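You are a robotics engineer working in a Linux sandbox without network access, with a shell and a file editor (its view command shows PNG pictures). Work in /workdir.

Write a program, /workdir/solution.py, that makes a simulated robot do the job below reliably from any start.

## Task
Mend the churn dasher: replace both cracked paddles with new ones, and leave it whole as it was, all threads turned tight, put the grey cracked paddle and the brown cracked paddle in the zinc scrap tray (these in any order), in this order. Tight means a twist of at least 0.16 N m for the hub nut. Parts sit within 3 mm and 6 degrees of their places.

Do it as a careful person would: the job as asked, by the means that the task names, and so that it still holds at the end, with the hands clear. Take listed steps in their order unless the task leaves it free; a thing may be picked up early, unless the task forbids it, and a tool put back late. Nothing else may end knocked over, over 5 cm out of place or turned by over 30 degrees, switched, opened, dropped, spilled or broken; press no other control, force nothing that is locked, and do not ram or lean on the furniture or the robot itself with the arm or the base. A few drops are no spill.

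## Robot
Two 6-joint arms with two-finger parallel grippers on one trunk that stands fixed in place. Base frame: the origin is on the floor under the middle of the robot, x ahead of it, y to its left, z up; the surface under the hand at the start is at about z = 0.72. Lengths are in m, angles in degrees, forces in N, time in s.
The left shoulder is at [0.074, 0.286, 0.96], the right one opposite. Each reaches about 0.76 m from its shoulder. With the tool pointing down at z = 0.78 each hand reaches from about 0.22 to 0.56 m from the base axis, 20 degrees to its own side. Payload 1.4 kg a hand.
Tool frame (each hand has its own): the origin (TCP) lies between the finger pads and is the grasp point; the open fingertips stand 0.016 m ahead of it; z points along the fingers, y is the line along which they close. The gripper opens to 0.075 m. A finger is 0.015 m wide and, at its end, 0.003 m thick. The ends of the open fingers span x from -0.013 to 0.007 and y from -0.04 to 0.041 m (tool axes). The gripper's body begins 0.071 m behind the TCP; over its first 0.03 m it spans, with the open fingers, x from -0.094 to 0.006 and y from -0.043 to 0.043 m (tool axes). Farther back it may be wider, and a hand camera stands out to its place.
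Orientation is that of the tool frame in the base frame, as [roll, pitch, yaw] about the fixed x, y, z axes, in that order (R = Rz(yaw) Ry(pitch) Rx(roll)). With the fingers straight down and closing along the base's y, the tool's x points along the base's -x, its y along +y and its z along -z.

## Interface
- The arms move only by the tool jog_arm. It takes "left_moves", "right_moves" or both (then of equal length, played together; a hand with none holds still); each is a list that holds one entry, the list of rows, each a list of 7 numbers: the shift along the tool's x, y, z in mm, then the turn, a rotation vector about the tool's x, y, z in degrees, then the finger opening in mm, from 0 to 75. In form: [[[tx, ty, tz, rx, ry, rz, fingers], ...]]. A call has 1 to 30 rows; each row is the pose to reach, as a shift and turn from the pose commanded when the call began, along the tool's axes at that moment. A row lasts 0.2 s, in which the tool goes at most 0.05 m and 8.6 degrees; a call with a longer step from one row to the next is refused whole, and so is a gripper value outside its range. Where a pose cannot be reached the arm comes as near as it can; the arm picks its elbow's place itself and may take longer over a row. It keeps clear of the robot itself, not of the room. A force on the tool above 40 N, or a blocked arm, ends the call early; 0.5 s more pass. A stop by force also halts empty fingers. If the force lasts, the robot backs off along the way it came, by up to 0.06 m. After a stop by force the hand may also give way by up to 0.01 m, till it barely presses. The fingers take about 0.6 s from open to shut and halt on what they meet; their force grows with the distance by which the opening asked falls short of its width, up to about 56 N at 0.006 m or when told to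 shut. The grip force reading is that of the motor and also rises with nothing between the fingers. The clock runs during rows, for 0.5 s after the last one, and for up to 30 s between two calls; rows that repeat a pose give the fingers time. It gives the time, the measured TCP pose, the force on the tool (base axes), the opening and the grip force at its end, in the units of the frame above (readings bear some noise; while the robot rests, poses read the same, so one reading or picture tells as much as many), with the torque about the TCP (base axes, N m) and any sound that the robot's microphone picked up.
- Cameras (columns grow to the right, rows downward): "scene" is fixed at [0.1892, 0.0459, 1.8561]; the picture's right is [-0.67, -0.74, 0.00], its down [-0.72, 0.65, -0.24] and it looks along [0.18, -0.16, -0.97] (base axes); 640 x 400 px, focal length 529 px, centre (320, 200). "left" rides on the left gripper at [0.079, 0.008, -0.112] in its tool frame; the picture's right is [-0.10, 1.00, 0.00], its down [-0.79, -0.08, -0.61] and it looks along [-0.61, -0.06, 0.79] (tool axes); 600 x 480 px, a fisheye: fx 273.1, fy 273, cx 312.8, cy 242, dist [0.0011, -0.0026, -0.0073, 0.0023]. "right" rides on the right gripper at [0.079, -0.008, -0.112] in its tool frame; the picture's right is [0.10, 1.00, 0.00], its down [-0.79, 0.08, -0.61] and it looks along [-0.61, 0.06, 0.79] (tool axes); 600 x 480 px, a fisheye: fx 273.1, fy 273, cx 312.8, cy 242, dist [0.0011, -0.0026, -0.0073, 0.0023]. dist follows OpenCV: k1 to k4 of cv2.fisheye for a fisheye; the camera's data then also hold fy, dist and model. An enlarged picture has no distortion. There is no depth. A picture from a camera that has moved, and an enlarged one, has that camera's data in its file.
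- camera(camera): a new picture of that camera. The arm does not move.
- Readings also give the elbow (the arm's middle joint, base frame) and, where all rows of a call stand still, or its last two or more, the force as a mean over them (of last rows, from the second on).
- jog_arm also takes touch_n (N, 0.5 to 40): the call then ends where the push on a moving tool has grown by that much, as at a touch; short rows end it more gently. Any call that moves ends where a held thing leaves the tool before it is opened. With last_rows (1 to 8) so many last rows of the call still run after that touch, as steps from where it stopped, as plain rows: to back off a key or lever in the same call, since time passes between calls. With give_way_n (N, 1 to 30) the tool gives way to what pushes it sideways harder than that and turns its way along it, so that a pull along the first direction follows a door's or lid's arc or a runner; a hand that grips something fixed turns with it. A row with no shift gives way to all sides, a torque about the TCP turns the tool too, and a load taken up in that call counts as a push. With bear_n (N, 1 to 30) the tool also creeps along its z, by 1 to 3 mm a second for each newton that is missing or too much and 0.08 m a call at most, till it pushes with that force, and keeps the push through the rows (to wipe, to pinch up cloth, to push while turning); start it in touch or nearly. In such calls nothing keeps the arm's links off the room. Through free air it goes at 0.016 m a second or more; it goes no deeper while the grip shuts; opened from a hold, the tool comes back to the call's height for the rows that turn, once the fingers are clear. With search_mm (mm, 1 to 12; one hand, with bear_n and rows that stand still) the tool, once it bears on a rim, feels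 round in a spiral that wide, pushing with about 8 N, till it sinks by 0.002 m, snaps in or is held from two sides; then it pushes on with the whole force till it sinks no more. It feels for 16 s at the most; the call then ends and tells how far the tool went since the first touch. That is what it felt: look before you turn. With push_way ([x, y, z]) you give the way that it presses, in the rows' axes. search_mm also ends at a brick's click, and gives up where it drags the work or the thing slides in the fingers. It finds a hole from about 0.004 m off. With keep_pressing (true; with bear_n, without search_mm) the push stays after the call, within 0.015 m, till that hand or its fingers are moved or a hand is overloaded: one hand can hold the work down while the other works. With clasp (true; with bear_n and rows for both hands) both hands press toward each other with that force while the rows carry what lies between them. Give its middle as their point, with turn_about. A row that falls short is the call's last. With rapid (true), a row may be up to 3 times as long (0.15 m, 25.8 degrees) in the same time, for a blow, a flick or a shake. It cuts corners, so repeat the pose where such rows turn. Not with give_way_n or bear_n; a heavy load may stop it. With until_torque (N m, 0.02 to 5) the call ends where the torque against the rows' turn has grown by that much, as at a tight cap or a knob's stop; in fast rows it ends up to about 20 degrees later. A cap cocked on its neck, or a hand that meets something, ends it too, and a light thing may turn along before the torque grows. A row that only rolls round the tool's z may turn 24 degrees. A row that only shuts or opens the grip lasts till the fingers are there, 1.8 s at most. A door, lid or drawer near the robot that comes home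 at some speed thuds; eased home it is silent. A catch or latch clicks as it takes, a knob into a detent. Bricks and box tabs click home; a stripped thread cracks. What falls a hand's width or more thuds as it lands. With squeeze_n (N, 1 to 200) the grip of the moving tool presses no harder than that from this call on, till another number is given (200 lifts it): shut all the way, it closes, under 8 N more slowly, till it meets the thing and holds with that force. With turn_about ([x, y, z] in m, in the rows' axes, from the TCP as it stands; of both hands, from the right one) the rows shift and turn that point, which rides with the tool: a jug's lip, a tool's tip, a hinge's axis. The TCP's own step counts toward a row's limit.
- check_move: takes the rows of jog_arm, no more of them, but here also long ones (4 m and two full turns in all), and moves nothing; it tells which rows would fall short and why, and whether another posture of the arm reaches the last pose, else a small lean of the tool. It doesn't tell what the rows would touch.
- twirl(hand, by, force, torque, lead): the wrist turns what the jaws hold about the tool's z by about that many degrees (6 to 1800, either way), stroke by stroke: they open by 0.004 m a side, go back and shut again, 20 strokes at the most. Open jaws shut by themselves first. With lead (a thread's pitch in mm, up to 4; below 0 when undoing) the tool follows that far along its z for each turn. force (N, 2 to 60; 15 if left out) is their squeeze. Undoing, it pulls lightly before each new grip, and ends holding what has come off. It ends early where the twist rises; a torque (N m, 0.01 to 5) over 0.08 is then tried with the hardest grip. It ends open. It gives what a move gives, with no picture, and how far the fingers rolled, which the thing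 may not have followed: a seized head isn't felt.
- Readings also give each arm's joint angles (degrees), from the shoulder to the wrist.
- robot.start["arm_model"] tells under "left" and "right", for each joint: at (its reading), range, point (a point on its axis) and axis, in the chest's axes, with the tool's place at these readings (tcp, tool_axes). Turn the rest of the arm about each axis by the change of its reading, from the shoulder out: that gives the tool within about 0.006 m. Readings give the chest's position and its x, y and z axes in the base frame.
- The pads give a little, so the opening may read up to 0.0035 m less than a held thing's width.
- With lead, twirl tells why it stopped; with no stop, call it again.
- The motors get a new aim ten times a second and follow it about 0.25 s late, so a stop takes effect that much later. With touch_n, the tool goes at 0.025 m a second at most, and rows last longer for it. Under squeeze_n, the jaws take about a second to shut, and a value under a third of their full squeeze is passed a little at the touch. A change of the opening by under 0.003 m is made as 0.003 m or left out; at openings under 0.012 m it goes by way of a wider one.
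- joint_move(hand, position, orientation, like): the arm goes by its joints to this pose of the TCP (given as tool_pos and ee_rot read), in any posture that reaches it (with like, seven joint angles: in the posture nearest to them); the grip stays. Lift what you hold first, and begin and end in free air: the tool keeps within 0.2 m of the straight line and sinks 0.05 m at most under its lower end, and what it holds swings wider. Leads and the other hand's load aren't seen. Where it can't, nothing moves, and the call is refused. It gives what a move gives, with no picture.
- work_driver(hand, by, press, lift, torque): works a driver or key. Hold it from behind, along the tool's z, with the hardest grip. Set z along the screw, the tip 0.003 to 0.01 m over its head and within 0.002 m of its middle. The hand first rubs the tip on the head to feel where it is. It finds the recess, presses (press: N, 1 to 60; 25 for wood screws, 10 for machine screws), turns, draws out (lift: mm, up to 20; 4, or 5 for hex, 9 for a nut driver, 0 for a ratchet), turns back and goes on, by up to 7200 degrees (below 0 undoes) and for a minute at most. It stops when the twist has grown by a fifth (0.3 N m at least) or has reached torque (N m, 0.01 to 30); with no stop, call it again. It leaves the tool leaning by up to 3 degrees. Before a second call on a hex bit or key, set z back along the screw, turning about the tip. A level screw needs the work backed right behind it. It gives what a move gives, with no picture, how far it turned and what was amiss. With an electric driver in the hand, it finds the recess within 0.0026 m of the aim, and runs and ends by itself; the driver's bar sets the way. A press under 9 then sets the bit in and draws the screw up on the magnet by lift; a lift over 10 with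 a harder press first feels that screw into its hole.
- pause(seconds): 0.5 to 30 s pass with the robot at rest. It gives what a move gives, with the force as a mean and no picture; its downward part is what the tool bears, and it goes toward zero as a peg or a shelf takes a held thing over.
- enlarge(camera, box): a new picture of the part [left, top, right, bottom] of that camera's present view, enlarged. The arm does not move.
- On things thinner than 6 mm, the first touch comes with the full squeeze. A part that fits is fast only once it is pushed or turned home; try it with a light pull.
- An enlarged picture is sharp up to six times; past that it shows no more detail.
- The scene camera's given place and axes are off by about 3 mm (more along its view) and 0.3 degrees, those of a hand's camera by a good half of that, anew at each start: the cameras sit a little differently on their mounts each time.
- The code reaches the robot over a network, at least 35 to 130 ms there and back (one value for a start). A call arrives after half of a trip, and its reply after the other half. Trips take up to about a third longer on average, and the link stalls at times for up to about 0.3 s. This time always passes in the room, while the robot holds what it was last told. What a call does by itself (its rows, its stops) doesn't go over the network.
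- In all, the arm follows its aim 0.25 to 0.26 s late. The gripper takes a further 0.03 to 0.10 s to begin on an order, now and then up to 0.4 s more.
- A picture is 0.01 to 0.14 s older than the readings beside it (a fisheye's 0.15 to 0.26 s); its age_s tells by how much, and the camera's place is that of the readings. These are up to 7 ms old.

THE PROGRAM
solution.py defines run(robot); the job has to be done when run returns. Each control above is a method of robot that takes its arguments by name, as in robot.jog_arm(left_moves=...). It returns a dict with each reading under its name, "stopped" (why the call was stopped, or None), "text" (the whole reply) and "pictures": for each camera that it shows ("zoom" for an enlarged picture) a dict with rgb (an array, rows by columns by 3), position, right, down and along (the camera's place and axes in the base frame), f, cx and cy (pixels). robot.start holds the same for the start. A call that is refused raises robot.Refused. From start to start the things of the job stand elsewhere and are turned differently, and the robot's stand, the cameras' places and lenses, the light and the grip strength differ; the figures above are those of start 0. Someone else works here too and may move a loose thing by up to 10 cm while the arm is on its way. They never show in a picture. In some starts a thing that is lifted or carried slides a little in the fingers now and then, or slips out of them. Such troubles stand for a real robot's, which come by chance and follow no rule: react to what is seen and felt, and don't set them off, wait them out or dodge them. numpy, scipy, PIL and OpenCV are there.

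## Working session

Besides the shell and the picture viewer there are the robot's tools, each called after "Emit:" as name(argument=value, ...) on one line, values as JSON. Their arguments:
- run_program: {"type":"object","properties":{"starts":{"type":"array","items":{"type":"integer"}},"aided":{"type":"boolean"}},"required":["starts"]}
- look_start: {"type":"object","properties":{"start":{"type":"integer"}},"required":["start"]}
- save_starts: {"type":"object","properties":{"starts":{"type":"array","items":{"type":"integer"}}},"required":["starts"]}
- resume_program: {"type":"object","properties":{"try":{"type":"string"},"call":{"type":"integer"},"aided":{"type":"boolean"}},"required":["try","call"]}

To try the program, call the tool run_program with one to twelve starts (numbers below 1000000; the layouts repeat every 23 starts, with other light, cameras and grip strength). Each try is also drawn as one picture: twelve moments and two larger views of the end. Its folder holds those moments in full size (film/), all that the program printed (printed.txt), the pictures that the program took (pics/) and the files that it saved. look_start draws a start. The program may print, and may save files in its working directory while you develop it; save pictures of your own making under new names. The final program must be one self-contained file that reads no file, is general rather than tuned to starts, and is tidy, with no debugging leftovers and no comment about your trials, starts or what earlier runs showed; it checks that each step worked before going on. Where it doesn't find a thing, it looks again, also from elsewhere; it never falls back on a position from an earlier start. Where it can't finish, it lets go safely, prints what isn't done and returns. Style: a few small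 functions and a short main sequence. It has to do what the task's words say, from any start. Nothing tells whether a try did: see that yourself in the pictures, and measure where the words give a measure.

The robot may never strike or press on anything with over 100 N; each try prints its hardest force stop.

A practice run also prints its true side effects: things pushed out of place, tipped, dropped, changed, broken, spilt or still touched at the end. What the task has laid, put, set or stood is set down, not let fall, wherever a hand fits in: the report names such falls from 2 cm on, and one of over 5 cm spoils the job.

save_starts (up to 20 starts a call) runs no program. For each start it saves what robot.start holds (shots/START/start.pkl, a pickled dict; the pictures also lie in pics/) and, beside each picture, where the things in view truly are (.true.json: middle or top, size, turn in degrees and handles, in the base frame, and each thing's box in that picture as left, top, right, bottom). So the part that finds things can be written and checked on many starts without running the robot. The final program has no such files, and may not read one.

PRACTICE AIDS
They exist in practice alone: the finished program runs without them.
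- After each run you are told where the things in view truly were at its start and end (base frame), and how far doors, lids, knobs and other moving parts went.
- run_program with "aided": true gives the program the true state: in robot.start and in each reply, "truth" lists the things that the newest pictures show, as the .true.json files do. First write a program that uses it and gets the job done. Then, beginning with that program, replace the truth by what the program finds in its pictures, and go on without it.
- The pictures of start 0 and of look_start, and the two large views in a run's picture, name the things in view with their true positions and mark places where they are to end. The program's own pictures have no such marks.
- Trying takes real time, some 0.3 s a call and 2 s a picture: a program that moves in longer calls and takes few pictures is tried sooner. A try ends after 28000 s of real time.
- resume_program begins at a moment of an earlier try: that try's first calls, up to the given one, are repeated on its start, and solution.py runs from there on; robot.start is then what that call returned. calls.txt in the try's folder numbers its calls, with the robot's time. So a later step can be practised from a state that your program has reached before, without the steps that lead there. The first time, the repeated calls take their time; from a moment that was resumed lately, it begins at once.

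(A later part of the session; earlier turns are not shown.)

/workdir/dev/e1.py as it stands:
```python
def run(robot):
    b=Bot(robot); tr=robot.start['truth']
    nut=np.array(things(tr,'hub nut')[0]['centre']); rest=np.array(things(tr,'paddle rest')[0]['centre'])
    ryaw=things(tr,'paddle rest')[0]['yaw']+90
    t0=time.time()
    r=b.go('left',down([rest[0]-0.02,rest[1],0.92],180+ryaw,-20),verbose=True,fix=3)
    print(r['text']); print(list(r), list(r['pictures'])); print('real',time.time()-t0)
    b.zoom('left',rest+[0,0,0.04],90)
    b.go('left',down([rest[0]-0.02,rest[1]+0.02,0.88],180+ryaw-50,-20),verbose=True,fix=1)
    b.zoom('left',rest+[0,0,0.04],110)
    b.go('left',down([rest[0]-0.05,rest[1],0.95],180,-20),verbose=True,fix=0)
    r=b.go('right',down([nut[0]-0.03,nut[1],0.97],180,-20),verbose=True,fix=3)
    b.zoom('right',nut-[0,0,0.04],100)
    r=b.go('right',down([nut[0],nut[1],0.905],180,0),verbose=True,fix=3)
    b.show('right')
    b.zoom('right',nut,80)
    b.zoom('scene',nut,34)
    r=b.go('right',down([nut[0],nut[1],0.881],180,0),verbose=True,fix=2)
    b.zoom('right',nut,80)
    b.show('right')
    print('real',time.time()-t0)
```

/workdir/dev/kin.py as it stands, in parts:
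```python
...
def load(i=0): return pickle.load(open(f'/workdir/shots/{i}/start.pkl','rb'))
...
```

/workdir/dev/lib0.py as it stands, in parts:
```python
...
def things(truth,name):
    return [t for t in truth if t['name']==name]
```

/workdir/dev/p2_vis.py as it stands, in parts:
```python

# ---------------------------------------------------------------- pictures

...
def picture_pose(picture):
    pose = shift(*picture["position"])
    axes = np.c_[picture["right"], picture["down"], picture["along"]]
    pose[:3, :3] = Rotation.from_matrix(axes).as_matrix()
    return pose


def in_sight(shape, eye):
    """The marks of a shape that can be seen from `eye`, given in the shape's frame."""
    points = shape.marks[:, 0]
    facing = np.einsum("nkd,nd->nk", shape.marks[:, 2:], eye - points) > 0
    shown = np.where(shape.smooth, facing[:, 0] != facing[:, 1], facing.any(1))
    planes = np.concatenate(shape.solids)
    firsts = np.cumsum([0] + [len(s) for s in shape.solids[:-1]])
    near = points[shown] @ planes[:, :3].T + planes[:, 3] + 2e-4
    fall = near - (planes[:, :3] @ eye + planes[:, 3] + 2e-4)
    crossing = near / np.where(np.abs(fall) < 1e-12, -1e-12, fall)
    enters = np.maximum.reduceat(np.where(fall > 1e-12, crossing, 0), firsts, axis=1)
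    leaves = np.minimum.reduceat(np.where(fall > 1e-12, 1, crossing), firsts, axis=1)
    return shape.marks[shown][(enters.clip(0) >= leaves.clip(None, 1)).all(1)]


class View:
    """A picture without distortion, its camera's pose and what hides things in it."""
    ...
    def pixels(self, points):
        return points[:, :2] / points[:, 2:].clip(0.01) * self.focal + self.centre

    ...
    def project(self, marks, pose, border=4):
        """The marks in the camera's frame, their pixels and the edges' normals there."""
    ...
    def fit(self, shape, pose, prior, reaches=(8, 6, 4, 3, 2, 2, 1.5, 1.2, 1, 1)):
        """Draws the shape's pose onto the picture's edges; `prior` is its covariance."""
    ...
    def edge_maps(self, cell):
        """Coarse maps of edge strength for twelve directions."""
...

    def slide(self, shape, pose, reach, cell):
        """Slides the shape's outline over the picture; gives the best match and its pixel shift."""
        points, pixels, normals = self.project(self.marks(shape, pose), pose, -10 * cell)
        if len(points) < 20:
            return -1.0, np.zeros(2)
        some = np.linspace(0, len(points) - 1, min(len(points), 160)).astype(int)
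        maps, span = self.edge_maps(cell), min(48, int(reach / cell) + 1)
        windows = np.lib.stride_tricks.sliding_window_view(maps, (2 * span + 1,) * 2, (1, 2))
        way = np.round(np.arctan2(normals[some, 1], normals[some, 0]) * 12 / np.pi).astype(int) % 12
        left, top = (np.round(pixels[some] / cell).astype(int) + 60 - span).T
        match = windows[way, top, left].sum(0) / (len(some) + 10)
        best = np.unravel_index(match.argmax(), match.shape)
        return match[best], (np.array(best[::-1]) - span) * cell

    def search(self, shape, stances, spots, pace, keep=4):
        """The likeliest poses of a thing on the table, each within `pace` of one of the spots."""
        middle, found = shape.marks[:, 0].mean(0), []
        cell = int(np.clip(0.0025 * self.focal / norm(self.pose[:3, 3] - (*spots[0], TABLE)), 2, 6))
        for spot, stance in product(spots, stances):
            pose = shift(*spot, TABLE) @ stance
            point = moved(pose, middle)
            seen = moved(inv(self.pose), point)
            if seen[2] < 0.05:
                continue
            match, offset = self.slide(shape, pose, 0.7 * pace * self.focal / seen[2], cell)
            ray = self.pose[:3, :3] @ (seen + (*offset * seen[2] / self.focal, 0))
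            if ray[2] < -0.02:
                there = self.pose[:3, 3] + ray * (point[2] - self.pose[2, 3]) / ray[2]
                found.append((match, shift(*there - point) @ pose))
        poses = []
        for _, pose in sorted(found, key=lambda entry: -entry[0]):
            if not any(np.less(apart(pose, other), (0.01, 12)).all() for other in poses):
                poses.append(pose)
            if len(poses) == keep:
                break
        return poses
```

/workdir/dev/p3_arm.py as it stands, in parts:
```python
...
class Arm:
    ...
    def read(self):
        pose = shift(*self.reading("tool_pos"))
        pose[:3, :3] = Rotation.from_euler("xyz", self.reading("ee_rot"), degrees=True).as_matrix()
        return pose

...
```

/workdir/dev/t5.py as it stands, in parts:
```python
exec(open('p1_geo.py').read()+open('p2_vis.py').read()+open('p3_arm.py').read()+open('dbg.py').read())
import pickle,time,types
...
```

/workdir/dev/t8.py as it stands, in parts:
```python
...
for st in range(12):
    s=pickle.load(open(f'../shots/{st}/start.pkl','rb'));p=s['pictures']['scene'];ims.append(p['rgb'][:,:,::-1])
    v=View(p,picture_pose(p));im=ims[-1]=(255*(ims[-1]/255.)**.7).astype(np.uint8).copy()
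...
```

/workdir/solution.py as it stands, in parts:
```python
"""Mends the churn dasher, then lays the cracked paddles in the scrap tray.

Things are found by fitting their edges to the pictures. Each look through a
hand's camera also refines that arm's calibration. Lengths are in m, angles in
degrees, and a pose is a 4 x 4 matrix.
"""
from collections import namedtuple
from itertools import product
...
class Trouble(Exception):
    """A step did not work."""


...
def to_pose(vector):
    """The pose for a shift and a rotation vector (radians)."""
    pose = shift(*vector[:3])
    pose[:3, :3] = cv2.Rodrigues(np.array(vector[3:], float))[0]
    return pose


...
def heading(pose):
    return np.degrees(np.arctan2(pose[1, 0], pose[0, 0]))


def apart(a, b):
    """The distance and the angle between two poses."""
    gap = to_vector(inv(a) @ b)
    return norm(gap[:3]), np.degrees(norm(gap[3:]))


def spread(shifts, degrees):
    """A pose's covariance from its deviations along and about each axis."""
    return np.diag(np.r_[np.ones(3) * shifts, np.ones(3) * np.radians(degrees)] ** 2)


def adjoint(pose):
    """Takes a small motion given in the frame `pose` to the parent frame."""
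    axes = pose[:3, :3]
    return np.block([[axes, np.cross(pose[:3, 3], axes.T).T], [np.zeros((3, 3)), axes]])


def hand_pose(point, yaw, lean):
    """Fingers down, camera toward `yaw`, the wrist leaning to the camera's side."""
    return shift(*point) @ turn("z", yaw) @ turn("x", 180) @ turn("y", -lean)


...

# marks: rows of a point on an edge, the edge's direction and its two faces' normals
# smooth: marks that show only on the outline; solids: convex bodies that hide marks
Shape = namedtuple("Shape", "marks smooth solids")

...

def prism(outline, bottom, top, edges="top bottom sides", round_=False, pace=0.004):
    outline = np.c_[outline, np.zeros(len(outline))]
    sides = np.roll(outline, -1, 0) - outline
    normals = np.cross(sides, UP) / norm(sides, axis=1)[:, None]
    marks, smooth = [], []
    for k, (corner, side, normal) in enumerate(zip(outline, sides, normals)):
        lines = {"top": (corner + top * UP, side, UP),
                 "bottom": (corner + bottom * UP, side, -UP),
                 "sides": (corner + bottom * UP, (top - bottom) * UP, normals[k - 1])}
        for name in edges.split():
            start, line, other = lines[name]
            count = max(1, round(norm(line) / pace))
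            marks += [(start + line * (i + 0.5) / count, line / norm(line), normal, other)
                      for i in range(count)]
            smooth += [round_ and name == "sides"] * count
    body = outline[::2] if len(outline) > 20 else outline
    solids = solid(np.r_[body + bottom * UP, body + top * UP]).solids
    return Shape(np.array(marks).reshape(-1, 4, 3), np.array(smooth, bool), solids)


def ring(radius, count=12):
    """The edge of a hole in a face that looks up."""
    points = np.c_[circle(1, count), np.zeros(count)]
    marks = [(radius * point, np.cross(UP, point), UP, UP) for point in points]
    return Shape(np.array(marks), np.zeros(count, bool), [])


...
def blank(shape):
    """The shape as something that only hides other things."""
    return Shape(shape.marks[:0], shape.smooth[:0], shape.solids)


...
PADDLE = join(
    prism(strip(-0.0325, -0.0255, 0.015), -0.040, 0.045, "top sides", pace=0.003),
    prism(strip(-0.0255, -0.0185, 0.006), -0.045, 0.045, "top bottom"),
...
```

View /workdir/v/a.png

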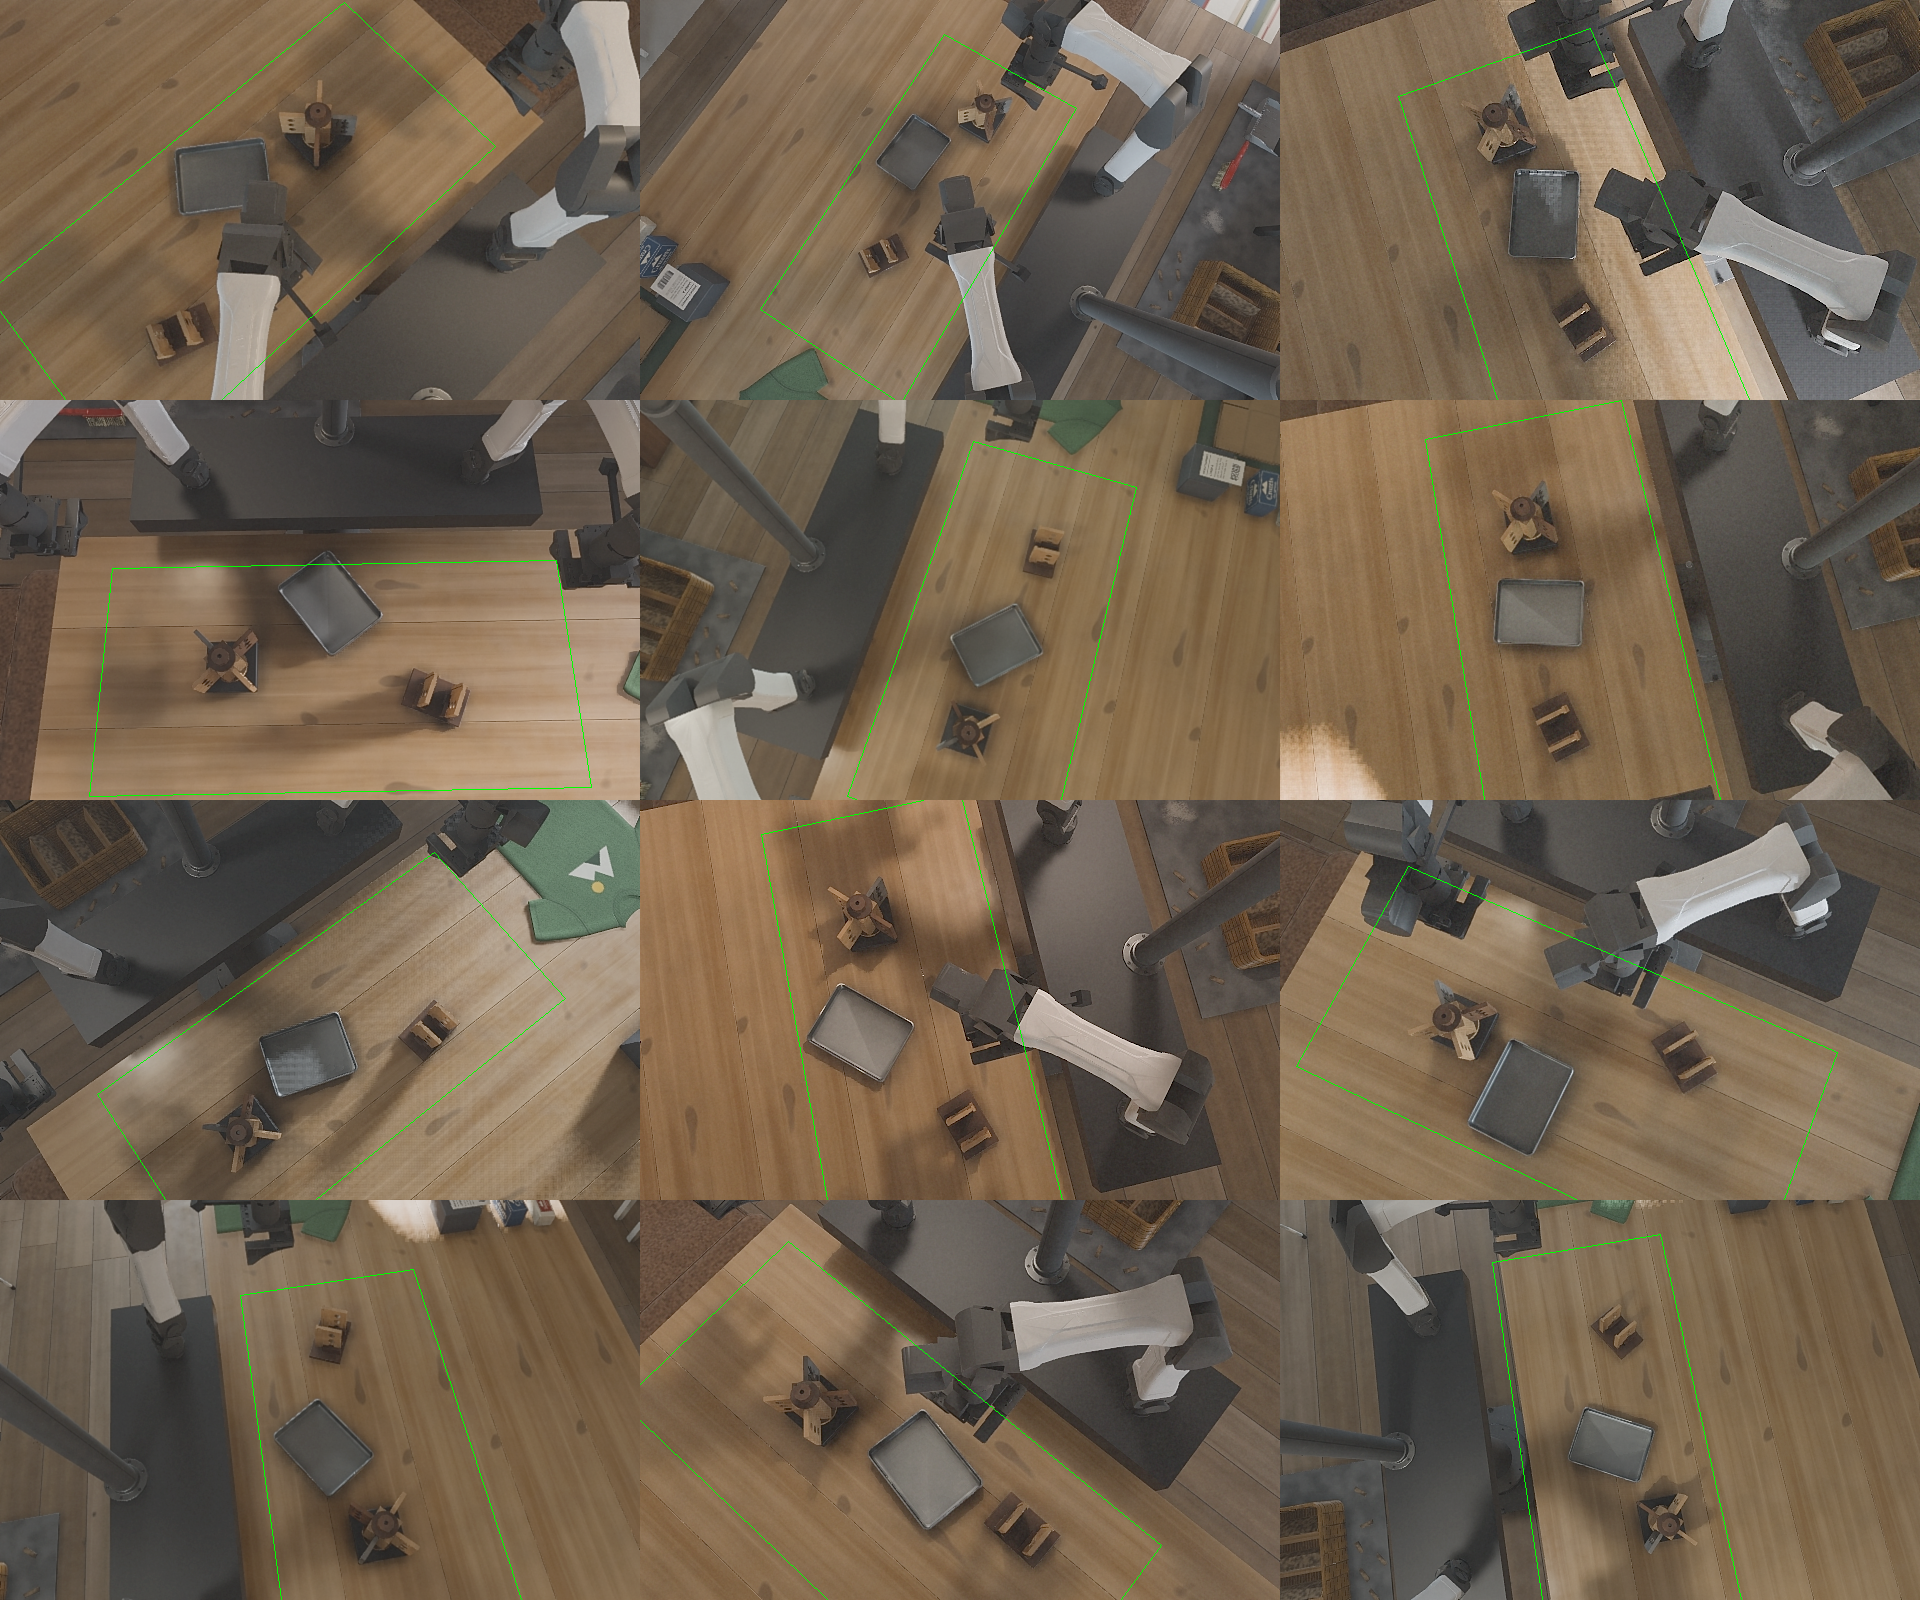

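```bash
cd /workdir/dev; mkdir -p old; cp p1_geo.py p2_vis.py p3_arm.py ld.py dbg.py old/; cat > p1_geo.py <<'E'
"""Mends the churn dasher, then lays the cracked paddles in the scrap tray.

Things are found by fitting their edges to the pictures, and each look through a
hand's camera also refines that arm's calibration. A part that no single grasp can
take to its goal is set down on the table on the way and grasped anew.
Lengths are in m, angles in degrees, and a pose is a 4 x 4 matrix.
"""
from collections import namedtuple
from itertools import product

import cv2
import numpy as np
from numpy.linalg import inv, norm, solve
from scipy.spatial import ConvexHull
from scipy.spatial.transform import Rotation

TABLE = 0.72
HUB_TOP, STUD_TOP = 0.1343, 0.150
NUT_HEIGHT, NUT_FLANGE, NUT_PITCH, THREAD = 0.024, 0.0065, 0.00125, 0.008
UP = np.array([0.0, 0.0, 1.0])


class Trouble(Exception):
    """A step did not work."""


# ---------------------------------------------------------------- poses

def shift(x=0.0, y=0.0, z=0.0):
    point = np.stack(np.broadcast_arrays(x, y, z), -1)
    pose = np.zeros(point.shape[:-1] + (4, 4)) + np.eye(4)
    pose[..., :3, 3] = point
    return pose


def turn(axis, degrees):
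    i, j = {"x": (1, 2), "y": (2, 0), "z": (0, 1)}[axis]
    cos, sin = np.cos(np.radians(degrees)), np.sin(np.radians(degrees))
    pose = np.zeros(np.shape(degrees) + (4, 4)) + np.eye(4)
    pose[..., i, i], pose[..., i, j], pose[..., j, i], pose[..., j, j] = cos, -sin, sin, cos
    return pose


def to_pose(vector):
    """The pose for a shift and a rotation vector (radians)."""
    pose = np.eye(4)
    pose[:3, :3], pose[:3, 3] = cv2.Rodrigues(np.array(vector[3:], float))[0], vector[:3]
    return pose


def to_vector(pose):
    return np.concatenate([pose[..., :3, 3], Rotation.from_matrix(pose[..., :3, :3]).as_rotvec()], -1)


def moved(pose, points):
    return points @ np.swapaxes(pose[..., :3, :3], -1, -2) + pose[..., None, :3, 3]


def apart(a, b):
    """The distance and the angle between two poses."""
    gap = inv(a) @ b
    cos = (np.trace(gap, axis1=-2, axis2=-1) - 2) / 2
    return norm(gap[..., :3, 3], axis=-1), np.degrees(np.arccos(cos.clip(-1, 1)))


def spread(shifts, degrees):
    """A pose's covariance from its deviations along and about each axis."""
    return np.diag(np.r_[np.ones(3) * shifts, np.ones(3) * np.radians(degrees)] ** 2)


def adjoint(pose):
    """Takes a small motion given in the frame `pose` to the parent frame."""
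    axes = pose[:3, :3]
    return np.block([[axes, np.cross(pose[:3, 3], axes.T).T], [np.zeros((3, 3)), axes]])


def seen_from(frame, covariance):
    return adjoint(frame) @ covariance @ adjoint(frame).T


def grid(xs, ys, yaws, stances=(np.eye(4),)):
    """Each stance at each place and heading."""
    x, y, yaw = np.meshgrid(xs, ys, yaws)
    return ((shift(x, y) @ turn("z", yaw)).reshape(-1, 1, 4, 4) @ stances).reshape(-1, 4, 4)


def hand_pose(point, yaw, lean):
    """Fingers down, camera toward `yaw`, the wrist leaning to the camera's side."""
    return shift(*point) @ turn("z", yaw) @ turn("x", 180) @ turn("y", -lean)


# ---------------------------------------------------------------- shapes

# marks: rows of a point on an edge, the edge's direction and its two faces' normals
# smooth: marks that show only on the outline; solids: convex bodies that hide marks
Shape = namedtuple("Shape", "marks smooth solids")


def solid(corners):
    planes = np.unique(ConvexHull(corners).equations.round(6), axis=0)
    return Shape(np.zeros((0, 4, 3)), np.zeros(0, bool), [planes])


def block(outline, bottom, top):
    return solid([(x, y, z) for x, y in outline[::1 + len(outline) // 20] for z in (bottom, top)])


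def edges(outline, bottom, top, which="top bottom sides", round_=False, pace=0.004):
    """Marks along the edges of an upright prism."""
    outline = np.c_[outline, np.zeros(len(outline))]
    sides = np.roll(outline, -1, 0) - outline
    normals = np.cross(sides, UP) / norm(sides, axis=1)[:, None]
    marks, smooth = [], []
    for k, (corner, side, normal) in enumerate(zip(outline, sides, normals)):
        lines = {"top": (corner + top * UP, side, UP),
                 "bottom": (corner + bottom * UP, side, -UP),
                 "sides": (corner + bottom * UP, (top - bottom) * UP, normals[k - 1])}
        for name in which.split():
            start, line, other = lines[name]
            count = max(1, round(norm(line) / min(pace, pace if round_ else norm(line) / 5)))
            marks += [(start + line * (i + 1) / (count + 1), line / norm(line), normal, other)
                      for i in range(count)]
            smooth += [round_ and name == "sides"] * count
    return Shape(np.array(marks), np.array(smooth), [])


def prism(outline, bottom, top, *args, **options):
    return join(edges(outline, bottom, top, *args, **options), block(outline, bottom, top))


def ring(radius, count=12):
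    """The edge of a hole in a face that looks up."""
    points = np.c_[circle(1, count), np.zeros(count)]
    marks = [(radius * point, np.cross(UP, point), UP, UP) for point in points]
    return Shape(np.array(marks), np.zeros(count, bool), [])


def circle(radius, count):
    angles = np.arange(count) * 2 * np.pi / count
    return radius * np.c_[np.cos(angles), np.sin(angles)]


def strip(x0, x1, width):
    return [(x0, -width / 2), (x1, -width / 2), (x1, width / 2), (x0, width / 2)]


def mirrored(half):
    return [(x, -y) for x, y in half] + half[::-1]


def rounded(length, width, radius):
    centres = np.array(strip(radius - length / 2, length / 2 - radius, width - 2 * radius))
    arc = circle(radius, 12)
    return [centres[k] + arc[(6 + 3 * k + i) % 12] for k in range(4) for i in range(4)]


def put(pose, shape):
    marks = shape.marks @ pose[:3, :3].T
    marks[:, 0] += pose[:3, 3]
    return Shape(marks, shape.smooth, [planes @ inv(pose) for planes in shape.solids])


def join(*shapes):
    return Shape(np.concatenate([shape.marks for shape in shapes]),
                 np.concatenate([shape.smooth for shape in shapes]),
                 [planes for shape in shapes for planes in shape.solids])


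def blank(shape):
    """The shape as something that only hides other things."""
    return Shape(shape.marks[:0], shape.smooth[:0], shape.solids)


# ---------------------------------------------------------------- the things of the job

# boxes: poses and half sizes of what a hand must keep clear of
# stances: how it rests on the table; twins: turns that leave it looking the same
Kind = namedtuple("Kind", "shape boxes stances twins grasps", defaults=[()])
Grasp = namedtuple("Grasp", "pose opening width cost")

TONGUE = [(-0.0312, 0.0058), (-0.0267, 0.0058), (-0.0267, 0.003), (-0.0161, 0.003)]
BLADE = strip(-0.0161, 0.0325, 0.009)
SLOT = [(0.026, 0.005), (0.0202, 0.005), (0.0202, 0.0082), (0.012, 0.0082)]
BODY = [np.linalg.matrix_power([[0, -1], [1, 0]], k) @ corner
        for k in range(4) for corner in [(0.026, -0.026)] + mirrored(SLOT)]


def nut_grasp(lean):
    return hand_pose((0, 0, 0.019), 0, lean) @ shift(z=-0.007)


# A paddle's frame is at its middle, with its T-shaped tongue toward -x.
PADDLE = Kind(
    join(edges(mirrored(TONGUE + [(-0.0161, 0.0045), (0.0325, 0.0045)]), -0.045, 0.045, "top bottom"),
         prism(strip(-0.0325, -0.026, 0.015), -0.035, 0.035, "sides"),
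         prism(BLADE, -0.045, 0.045, "sides"),
         block(strip(-0.0312, -0.0267, 0.0116), -0.045, 0.045),
         block(strip(-0.0267, -0.0161, 0.006), -0.045, 0.045),
         *[put(shift(0.0095, -side * 0.0045, z) @ turn("x", side * 90), ring(0.0078))
           for side in (-1, 1) for z in (-0.025, 0, 0.025)]),
    [(shift(), (0.0325, 0.0075, 0.045))],
    np.array([shift(z=0.045), *(shift(z=0.006) @ turn("x", [90, -90]) @ turn("z", [-3, 3]))]),
    turn("x", [0, 180]),
    [Grasp(hand_pose((0.004, 0, 0.031), yaw, lean), 36, 0.009, abs(lean - 20) / 80)
     for yaw in (0, 180) for lean in (0, 10, 20, 30, 40)]
    + [Grasp(hand_pose((0, -0.006 * np.sign(yaw * lean), 0.012), yaw, lean) @ shift(z=-0.016),
             75, 0.065, 0.3) for yaw in (-90, 90) for lean in (-72, -62, 62, 72)])
NUT = Kind(
    join(prism(circle(0.027, 48), 0, NUT_FLANGE, round_=True),
         prism(circle(0.0157, 30), NUT_FLANGE, NUT_HEIGHT, round_=True),
         put(shift(z=NUT_HEIGHT), ring(0.0041)), put(turn("x", 180), ring(0.0041))),
    [(shift(z=NUT_HEIGHT / 2), (0.026, 0.026, NUT_HEIGHT / 2))],
    shift(z=[0]), turn("z", np.arange(0, 360, 15)),
    [Grasp(nut_grasp(lean), 60, 0.031, abs(lean - 18) / 40) for lean in (8, 18, 26)])
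HUB = Kind(
    join(prism(rounded(0.109, 0.109, 0.004), 0, 0.018, round_=True, pace=0.008),
         prism(circle(0.0363, 40), 0.038, 0.044, "top", round_=True),
         prism(circle(0.004, 10), HUB_TOP, STUD_TOP, "sides", round_=True, pace=0.002),
         put(turn("z", 45), join(edges(BODY, 0, HUB_TOP, "top", round_=True, pace=0.002),
                                 prism(strip(-0.026, 0.026, 0.052), 0.044, HUB_TOP, "bottom sides")))),
    [(shift(z=0.01), (0.055, 0.055, 0.01)), (shift(z=0.075), (0.004, 0.004, 0.075)),
     (turn("z", 45) @ shift(z=HUB_TOP / 2), (0.026, 0.026, HUB_TOP / 2))],
    shift(z=[0]), turn("z", [0, 90, 180, 270]))
REST = Kind(
    join(prism(strip(-0.0416, 0.0416, 0.128), 0, 0.011),
         *[put(shift(y=y + side), prism(strip(-0.0115, 0.0355, 0.0085), 0.011, 0.033, "top sides"))
           for y in (-0.03, 0.03) for side in (-0.0094, 0.0094)]),
    [(shift(z=0.006), (0.042, 0.065, 0.006)), (shift(0.012, 0, 0.017), (0.024, 0.044, 0.017))],
    shift(z=[0]), shift(z=[0]))
TRAY = Kind(
    join(edges(rounded(0.2, 0.15, 0.014), 0, 0.03, "top", round_=True, pace=0.006),
         edges(rounded(0.19, 0.14, 0.012), 0, 0.03, "bottom", round_=True, pace=0.006),
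         block(rounded(0.186, 0.136, 0.012), 0, 0.004),
         *[put(wall, block(strip(-0.001, 0.001, length), 0, 0.029))
           for wall, length in [(shift(x), 0.13) for x in (-0.097, 0.097)]
           + [(shift(y=y) @ turn("z", 90), 0.18) for y in (-0.072, 0.072)]]),
    [(shift(x, 0, 0.015), (0.003, 0.075, 0.015)) for x in (-0.097, 0.097)]
    + [(shift(0, y, 0.015), (0.1, 0.003, 0.015)) for y in (-0.072, 0.072)],
    shift(z=[0]), turn("z", [0, 180]))

HUB_SLOTS = turn("z", [45, 135, 225, 315]) @ shift(0.0457, 0, 0.089)
REST_SLOTS = shift(-0.0005, [-0.03, 0.03], 0.0565)
NUT_SEAT = shift(z=HUB_TOP)
TRAY_FLOOR = shift(z=0.004)
E
python3 - <<'E'
import re
s=open('p2_vis.py').read()
i=s.index('    def search(')
s=s[:i]+'''    def search(self, shape, poses, reach, keep):
        """The likeliest poses of a thing, each at the height of one of these and within reach of it."""
        middle, found = shape.marks[:, 0].mean(0), []
        points = moved(poses, middle)[:, 0]
        cell = int(np.clip(0.0025 * self.focal / norm(points.mean(0) - self.pose[:3, 3]), 2, 6))
        for pose, point, seen in zip(poses, points, moved(inv(self.pose), points)):
            pixel, span = self.pixels(seen[None])[0], reach * self.focal / max(seen[2], 0.05)
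            if seen[2] < 0.05 or (abs(pixel - self.size / 2) > self.size / 2 + span).any():
                continue
            match, offset = self.slide(shape, pose, span, cell)
            ray = self.pose[:3, :3] @ (seen + (*offset * seen[2] / self.focal, 0))
            if ray[2] < -0.02:
                there = self.pose[:3, 3] + ray * (point[2] - self.pose[2, 3]) / ray[2]
                found.append((match, shift(*there - point) @ pose))
        best = []
        for _, pose in sorted(found, key=lambda entry: -entry[0]):
            if not any(np.less(apart(pose, other), (0.006, 12)).all() for other in best):
                best.append(pose)
            if len(best) == keep:
                break
        return best
'''
s=s.replace('''    planes = np.concatenate(shape.solids)
''','''    planes = np.concatenate(shape.solids)
''')
open('p2_vis.py','w').write(s)
E
cat > ld.py <<'E'
for _f in ('p1_geo','p2_vis','p3_arm','p4_job','dbg'):
    exec(compile(open('/workdir/dev/%s.py'%_f).read(),_f+'.py','exec'))
E
sed -n '2,$p' old/ld.py >> ld.py; touch p4_job.py
cat > t9.py <<'E'
exec(open('ld.py').read())
import json
D=join(HUB.shape,put(NUT_SEAT,NUT.shape),*[put(s,PADDLE.shape) for s in HUB_SLOTS]);R=join(REST.shape,*[put(s,PADDLE.shape) for s in REST_SLOTS])
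print(len(D.marks),len(R.marks),len(PADDLE.shape.marks),sum(map(len,D.solids)))
for st in range(0,23,2):
    s=pickle.load(open(f'../shots/{st}/start.pkl','rb'));p=s['pictures']['scene'];v=View(p,picture_pose(p))
    T=json.load(open(glob.glob(f'../shots/{st}/pics/*scene*.true.json')[0]))['things'];out=[st]
    for S,K,name in ((D,HUB,'hub nut'),(R,REST,'paddle rest'),(TRAY.shape,TRAY,'scrap tray')):
        t0=time.time()
        poses=shift(z=TABLE)@grid(np.arange(.28,.75,.18),np.arange(-.45,.5,.18),np.arange(0,360/len(K.twins),10))
        c=v.search(S,poses,.09,5);F=sorted((v.fit(S,q,spread((.01,.01,.002),(.3,.3,8)),(3,2,2,1.5,1,1)) for q in c),key=lambda f:-f.score)
        t=[t for t in T if t['name']==name]
        if t:
            t=t[0];W=shift(*t.get('centre',t.get('top'))[:2],TABLE)@turn('z',t['yaw']+(90 if K is REST else 0));W=min(W@K.twins,key=lambda w:apart(w,F[0].pose)[1])
            out+=['|',np.round([f.score for f in F[:3]],2),'%.0f mm %.0f deg'%(apart(W,F[0].pose)[0]*1e3,apart(W,F[0].pose)[1]),'%.1fs'%(time.time()-t0)]
    print(*out)
E
python3 t9.py
```

```text
2524 1224 380 183
0 | [0.66 0.42 0.15] 5 mm 0 deg 2.1s | [0.3  0.13 0.12] 290 mm 108 deg 1.8s | [0.61 0.49 0.45] 6 mm 0 deg 0.3s
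2 | [0.58 0.29 0.19] 2 mm 0 deg 1.4s | [0.59 0.56 0.35] 1 mm 0 deg 2.0s | [0.65 0.55 0.51] 2 mm 1 deg 0.3s
4 | [0.56 0.4  0.23] 6 mm 1 deg 1.2s | [0.2  0.18 0.16] 182 mm 89 deg 2.2s | [0.59 0.48 0.41] 7 mm 2 deg 0.4s
6 | [0.59 0.24 0.21] 4 mm 0 deg 1.2s | [0.4  0.22 0.15] 35 mm 1 deg 1.7s | [0.72 0.48 0.45] 4 mm 1 deg 0.3s
8 | [0.58 0.22 0.21] 8 mm 0 deg 1.6s | [0.65 0.62 0.43] 8 mm 0 deg 1.5s | [0.66 0.52 0.48] 9 mm 0 deg 0.2s
10 | [0.58 0.4  0.17] 2 mm 0 deg 1.0s | [0.61 0.6  0.57] 1 mm 0 deg 1.3s | [0.57 0.46 0.43] 560 mm 11 deg 0.3s
12 | [0.62 0.51 0.2 ] 5 mm 1 deg 1.1s | [0.29 0.26 0.25] 15 mm 9 deg 1.2s | [0.68 0.67 0.54] 5 mm 1 deg 0.2s
14 | [0.6  0.29 0.26] 8 mm 0 deg 1.1s | [0.57 0.51 0.48] 6 mm 1 deg 0.2s
16 | [0.54 0.42 0.22] 9 mm 0 deg 1.1s | [0.57 0.53 0.38] 10 mm 0 deg 1.2s | [0.57 0.5  0.44] 11 mm 1 deg 0.2s
18 | [0.53 0.19 0.19] 4 mm 0 deg 1.5s | [0.56 0.48 0.32] 4 mm 0 deg 1.8s | [0.65 0.47 0.36] 4 mm 0 deg 0.3s
20 | [0.59 0.36 0.19] 7 mm 0 deg 1.9s | [0.5  0.24 0.21] 8 mm 1 deg 2.4s | [0.55 0.41 0.32] 8 mm 1 deg 0.4s
22 | [0.63 0.44 0.27] 3 mm 0 deg 1.8s | [0.31 0.29 0.24] 45 mm 0 deg 2.0s | [0.66 0.54 0.48] 3 mm 0 deg 0.4s
```

```bash
cd /workdir/dev; python3 - <<'E'
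s=open('p2_vis.py').read()
i=s.index('    def slide(')
s=s[:i]+'''    def slide(self, shape, pose, reach, cell):
        """Slides a thing over the table, within reach, to where its outline matches best."""
        points, pixels, normals = self.project(self.marks(shape, pose), pose, -10 * cell)
        if len(points) < 20:
            return -1.0, pose
        middle, maps = points.mean(0), self.edge_maps(cell)
        span = min(48, int(reach * self.focal / middle[2] / cell) + 1)
        windows = np.lib.stride_tricks.sliding_window_view(maps, (2 * span + 1,) * 2, (1, 2))
        way = np.round(np.arctan2(normals[:, 1], normals[:, 0]) * 12 / np.pi).astype(int) % 12
        left, top = (np.round(pixels / cell).astype(int) + 60 - span).T
        match = windows[way, top, left].sum(0) / (len(points) + 10)
        best = np.unravel_index(match.argmax(), match.shape)
        offset = (np.array(best[::-1]) - span) * cell * middle[2] / self.focal
        old, new = np.array([middle, middle + (*offset, 0)]) @ self.pose[:3, :3].T
        return (match[best], shift(*new * old[2] / new[2] - old) @ pose) if new[2] < 0 else (-1.0, pose)

    def search(self, shape, poses, reach, keep):
        """The likeliest poses of a thing, each at the height of one of these and near it."""
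        step = 1 + len(shape.marks) // 400
        shape = Shape(shape.marks[::step], shape.smooth[::step], shape.solids)
        distance = norm(poses[:, :3, 3].mean(0) - self.pose[:3, 3])
        cell = int(np.clip(0.0025 * self.focal / distance, 2, 6))
        for count in (4 * keep, keep):
            found, poses = [self.slide(shape, pose, reach, cell) for pose in poses], []
            for _, pose in sorted(found, key=lambda entry: -entry[0]):
                if len(poses) < count and not any(alike(pose, other, 0.006, 8) for other in poses):
                    poses.append(pose)
            reach = min(reach, 0.025)
        return poses
'''
open('p2_vis.py','w').write(s)
s=open('p1_geo.py').read()
s=s.replace('''def spread(''','''def alike(a, b, distance, angle):
    gaps = apart(a, b)
    return (gaps[0] < distance) & (gaps[1] < angle)


def spread(''')
open('p1_geo.py','w').write(s)
E
sed -i 's/np.arange(.28,.75,.18),np.arange(-.45,.5,.18)/np.arange(.31,.75,.12),np.arange(-.42,.5,.12)/; s/poses,.09,5/poses,.065,6/' t9.py; python3 t9.py
```

```text
2524 1224 380 183
0 | [0.66 0.43 0.42] 5 mm 0 deg 1.2s | [0.45 0.38 0.32] 4 mm 179 deg 1.5s | [0.59 0.54 0.38] 6 mm 0 deg 0.5s
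2 | [0.58 0.47 0.32] 3 mm 0 deg 1.0s | [0.59 0.57 0.55] 1 mm 0 deg 1.5s | [0.66 0.55 0.5 ] 2 mm 0 deg 0.6s
4 | [0.56 0.52 0.24] 6 mm 1 deg 1.1s | [0.46 0.22 0.21] 6 mm 180 deg 1.6s | [0.59 0.54 0.48] 7 mm 2 deg 0.5s
6 | [0.59 0.46 0.44] 4 mm 0 deg 1.0s | [0.46 0.42 0.4 ] 4 mm 179 deg 1.5s | [0.71 0.47 0.37] 4 mm 1 deg 0.5s
8 | [0.58 0.4  0.26] 9 mm 0 deg 1.1s | [0.65 0.63 0.62] 8 mm 0 deg 1.5s | [0.62 0.56 0.48] 9 mm 0 deg 0.5s
10 | [0.59 0.4  0.23] 2 mm 0 deg 1.3s | [0.57 0.55 0.48] 1 mm 179 deg 1.5s | [0.63 0.46 0.44] 3 mm 0 deg 0.5s
12 | [0.62 0.52 0.42] 5 mm 1 deg 1.0s | [0.32 0.24 0.24] 15 mm 2 deg 1.6s | [0.68 0.52 0.46] 5 mm 1 deg 0.6s
14 | [0.6  0.45 0.43] 8 mm 0 deg 1.0s | [0.58 0.55 0.51] 6 mm 1 deg 0.5s
16 | [0.54 0.43 0.22] 10 mm 0 deg 1.1s | [0.57 0.52 0.37] 10 mm 0 deg 1.5s | [0.57 0.45 0.43] 11 mm 1 deg 0.5s
18 | [0.53 0.36 0.34] 4 mm 0 deg 1.0s | [0.56 0.48 0.47] 4 mm 1 deg 1.5s | [0.67 0.51 0.39] 4 mm 0 deg 0.5s
20 | [0.59 0.37 0.36] 7 mm 0 deg 1.0s | [0.5  0.41 0.24] 8 mm 0 deg 1.8s | [0.55 0.43 0.41] 7 mm 0 deg 0.7s
22 | [0.63 0.44 0.43] 3 mm 0 deg 0.9s | [0.62 0.51 0.47] 4 mm 0 deg 1.4s | [0.67 0.66 0.54] 3 mm 0 deg 0.7s
```

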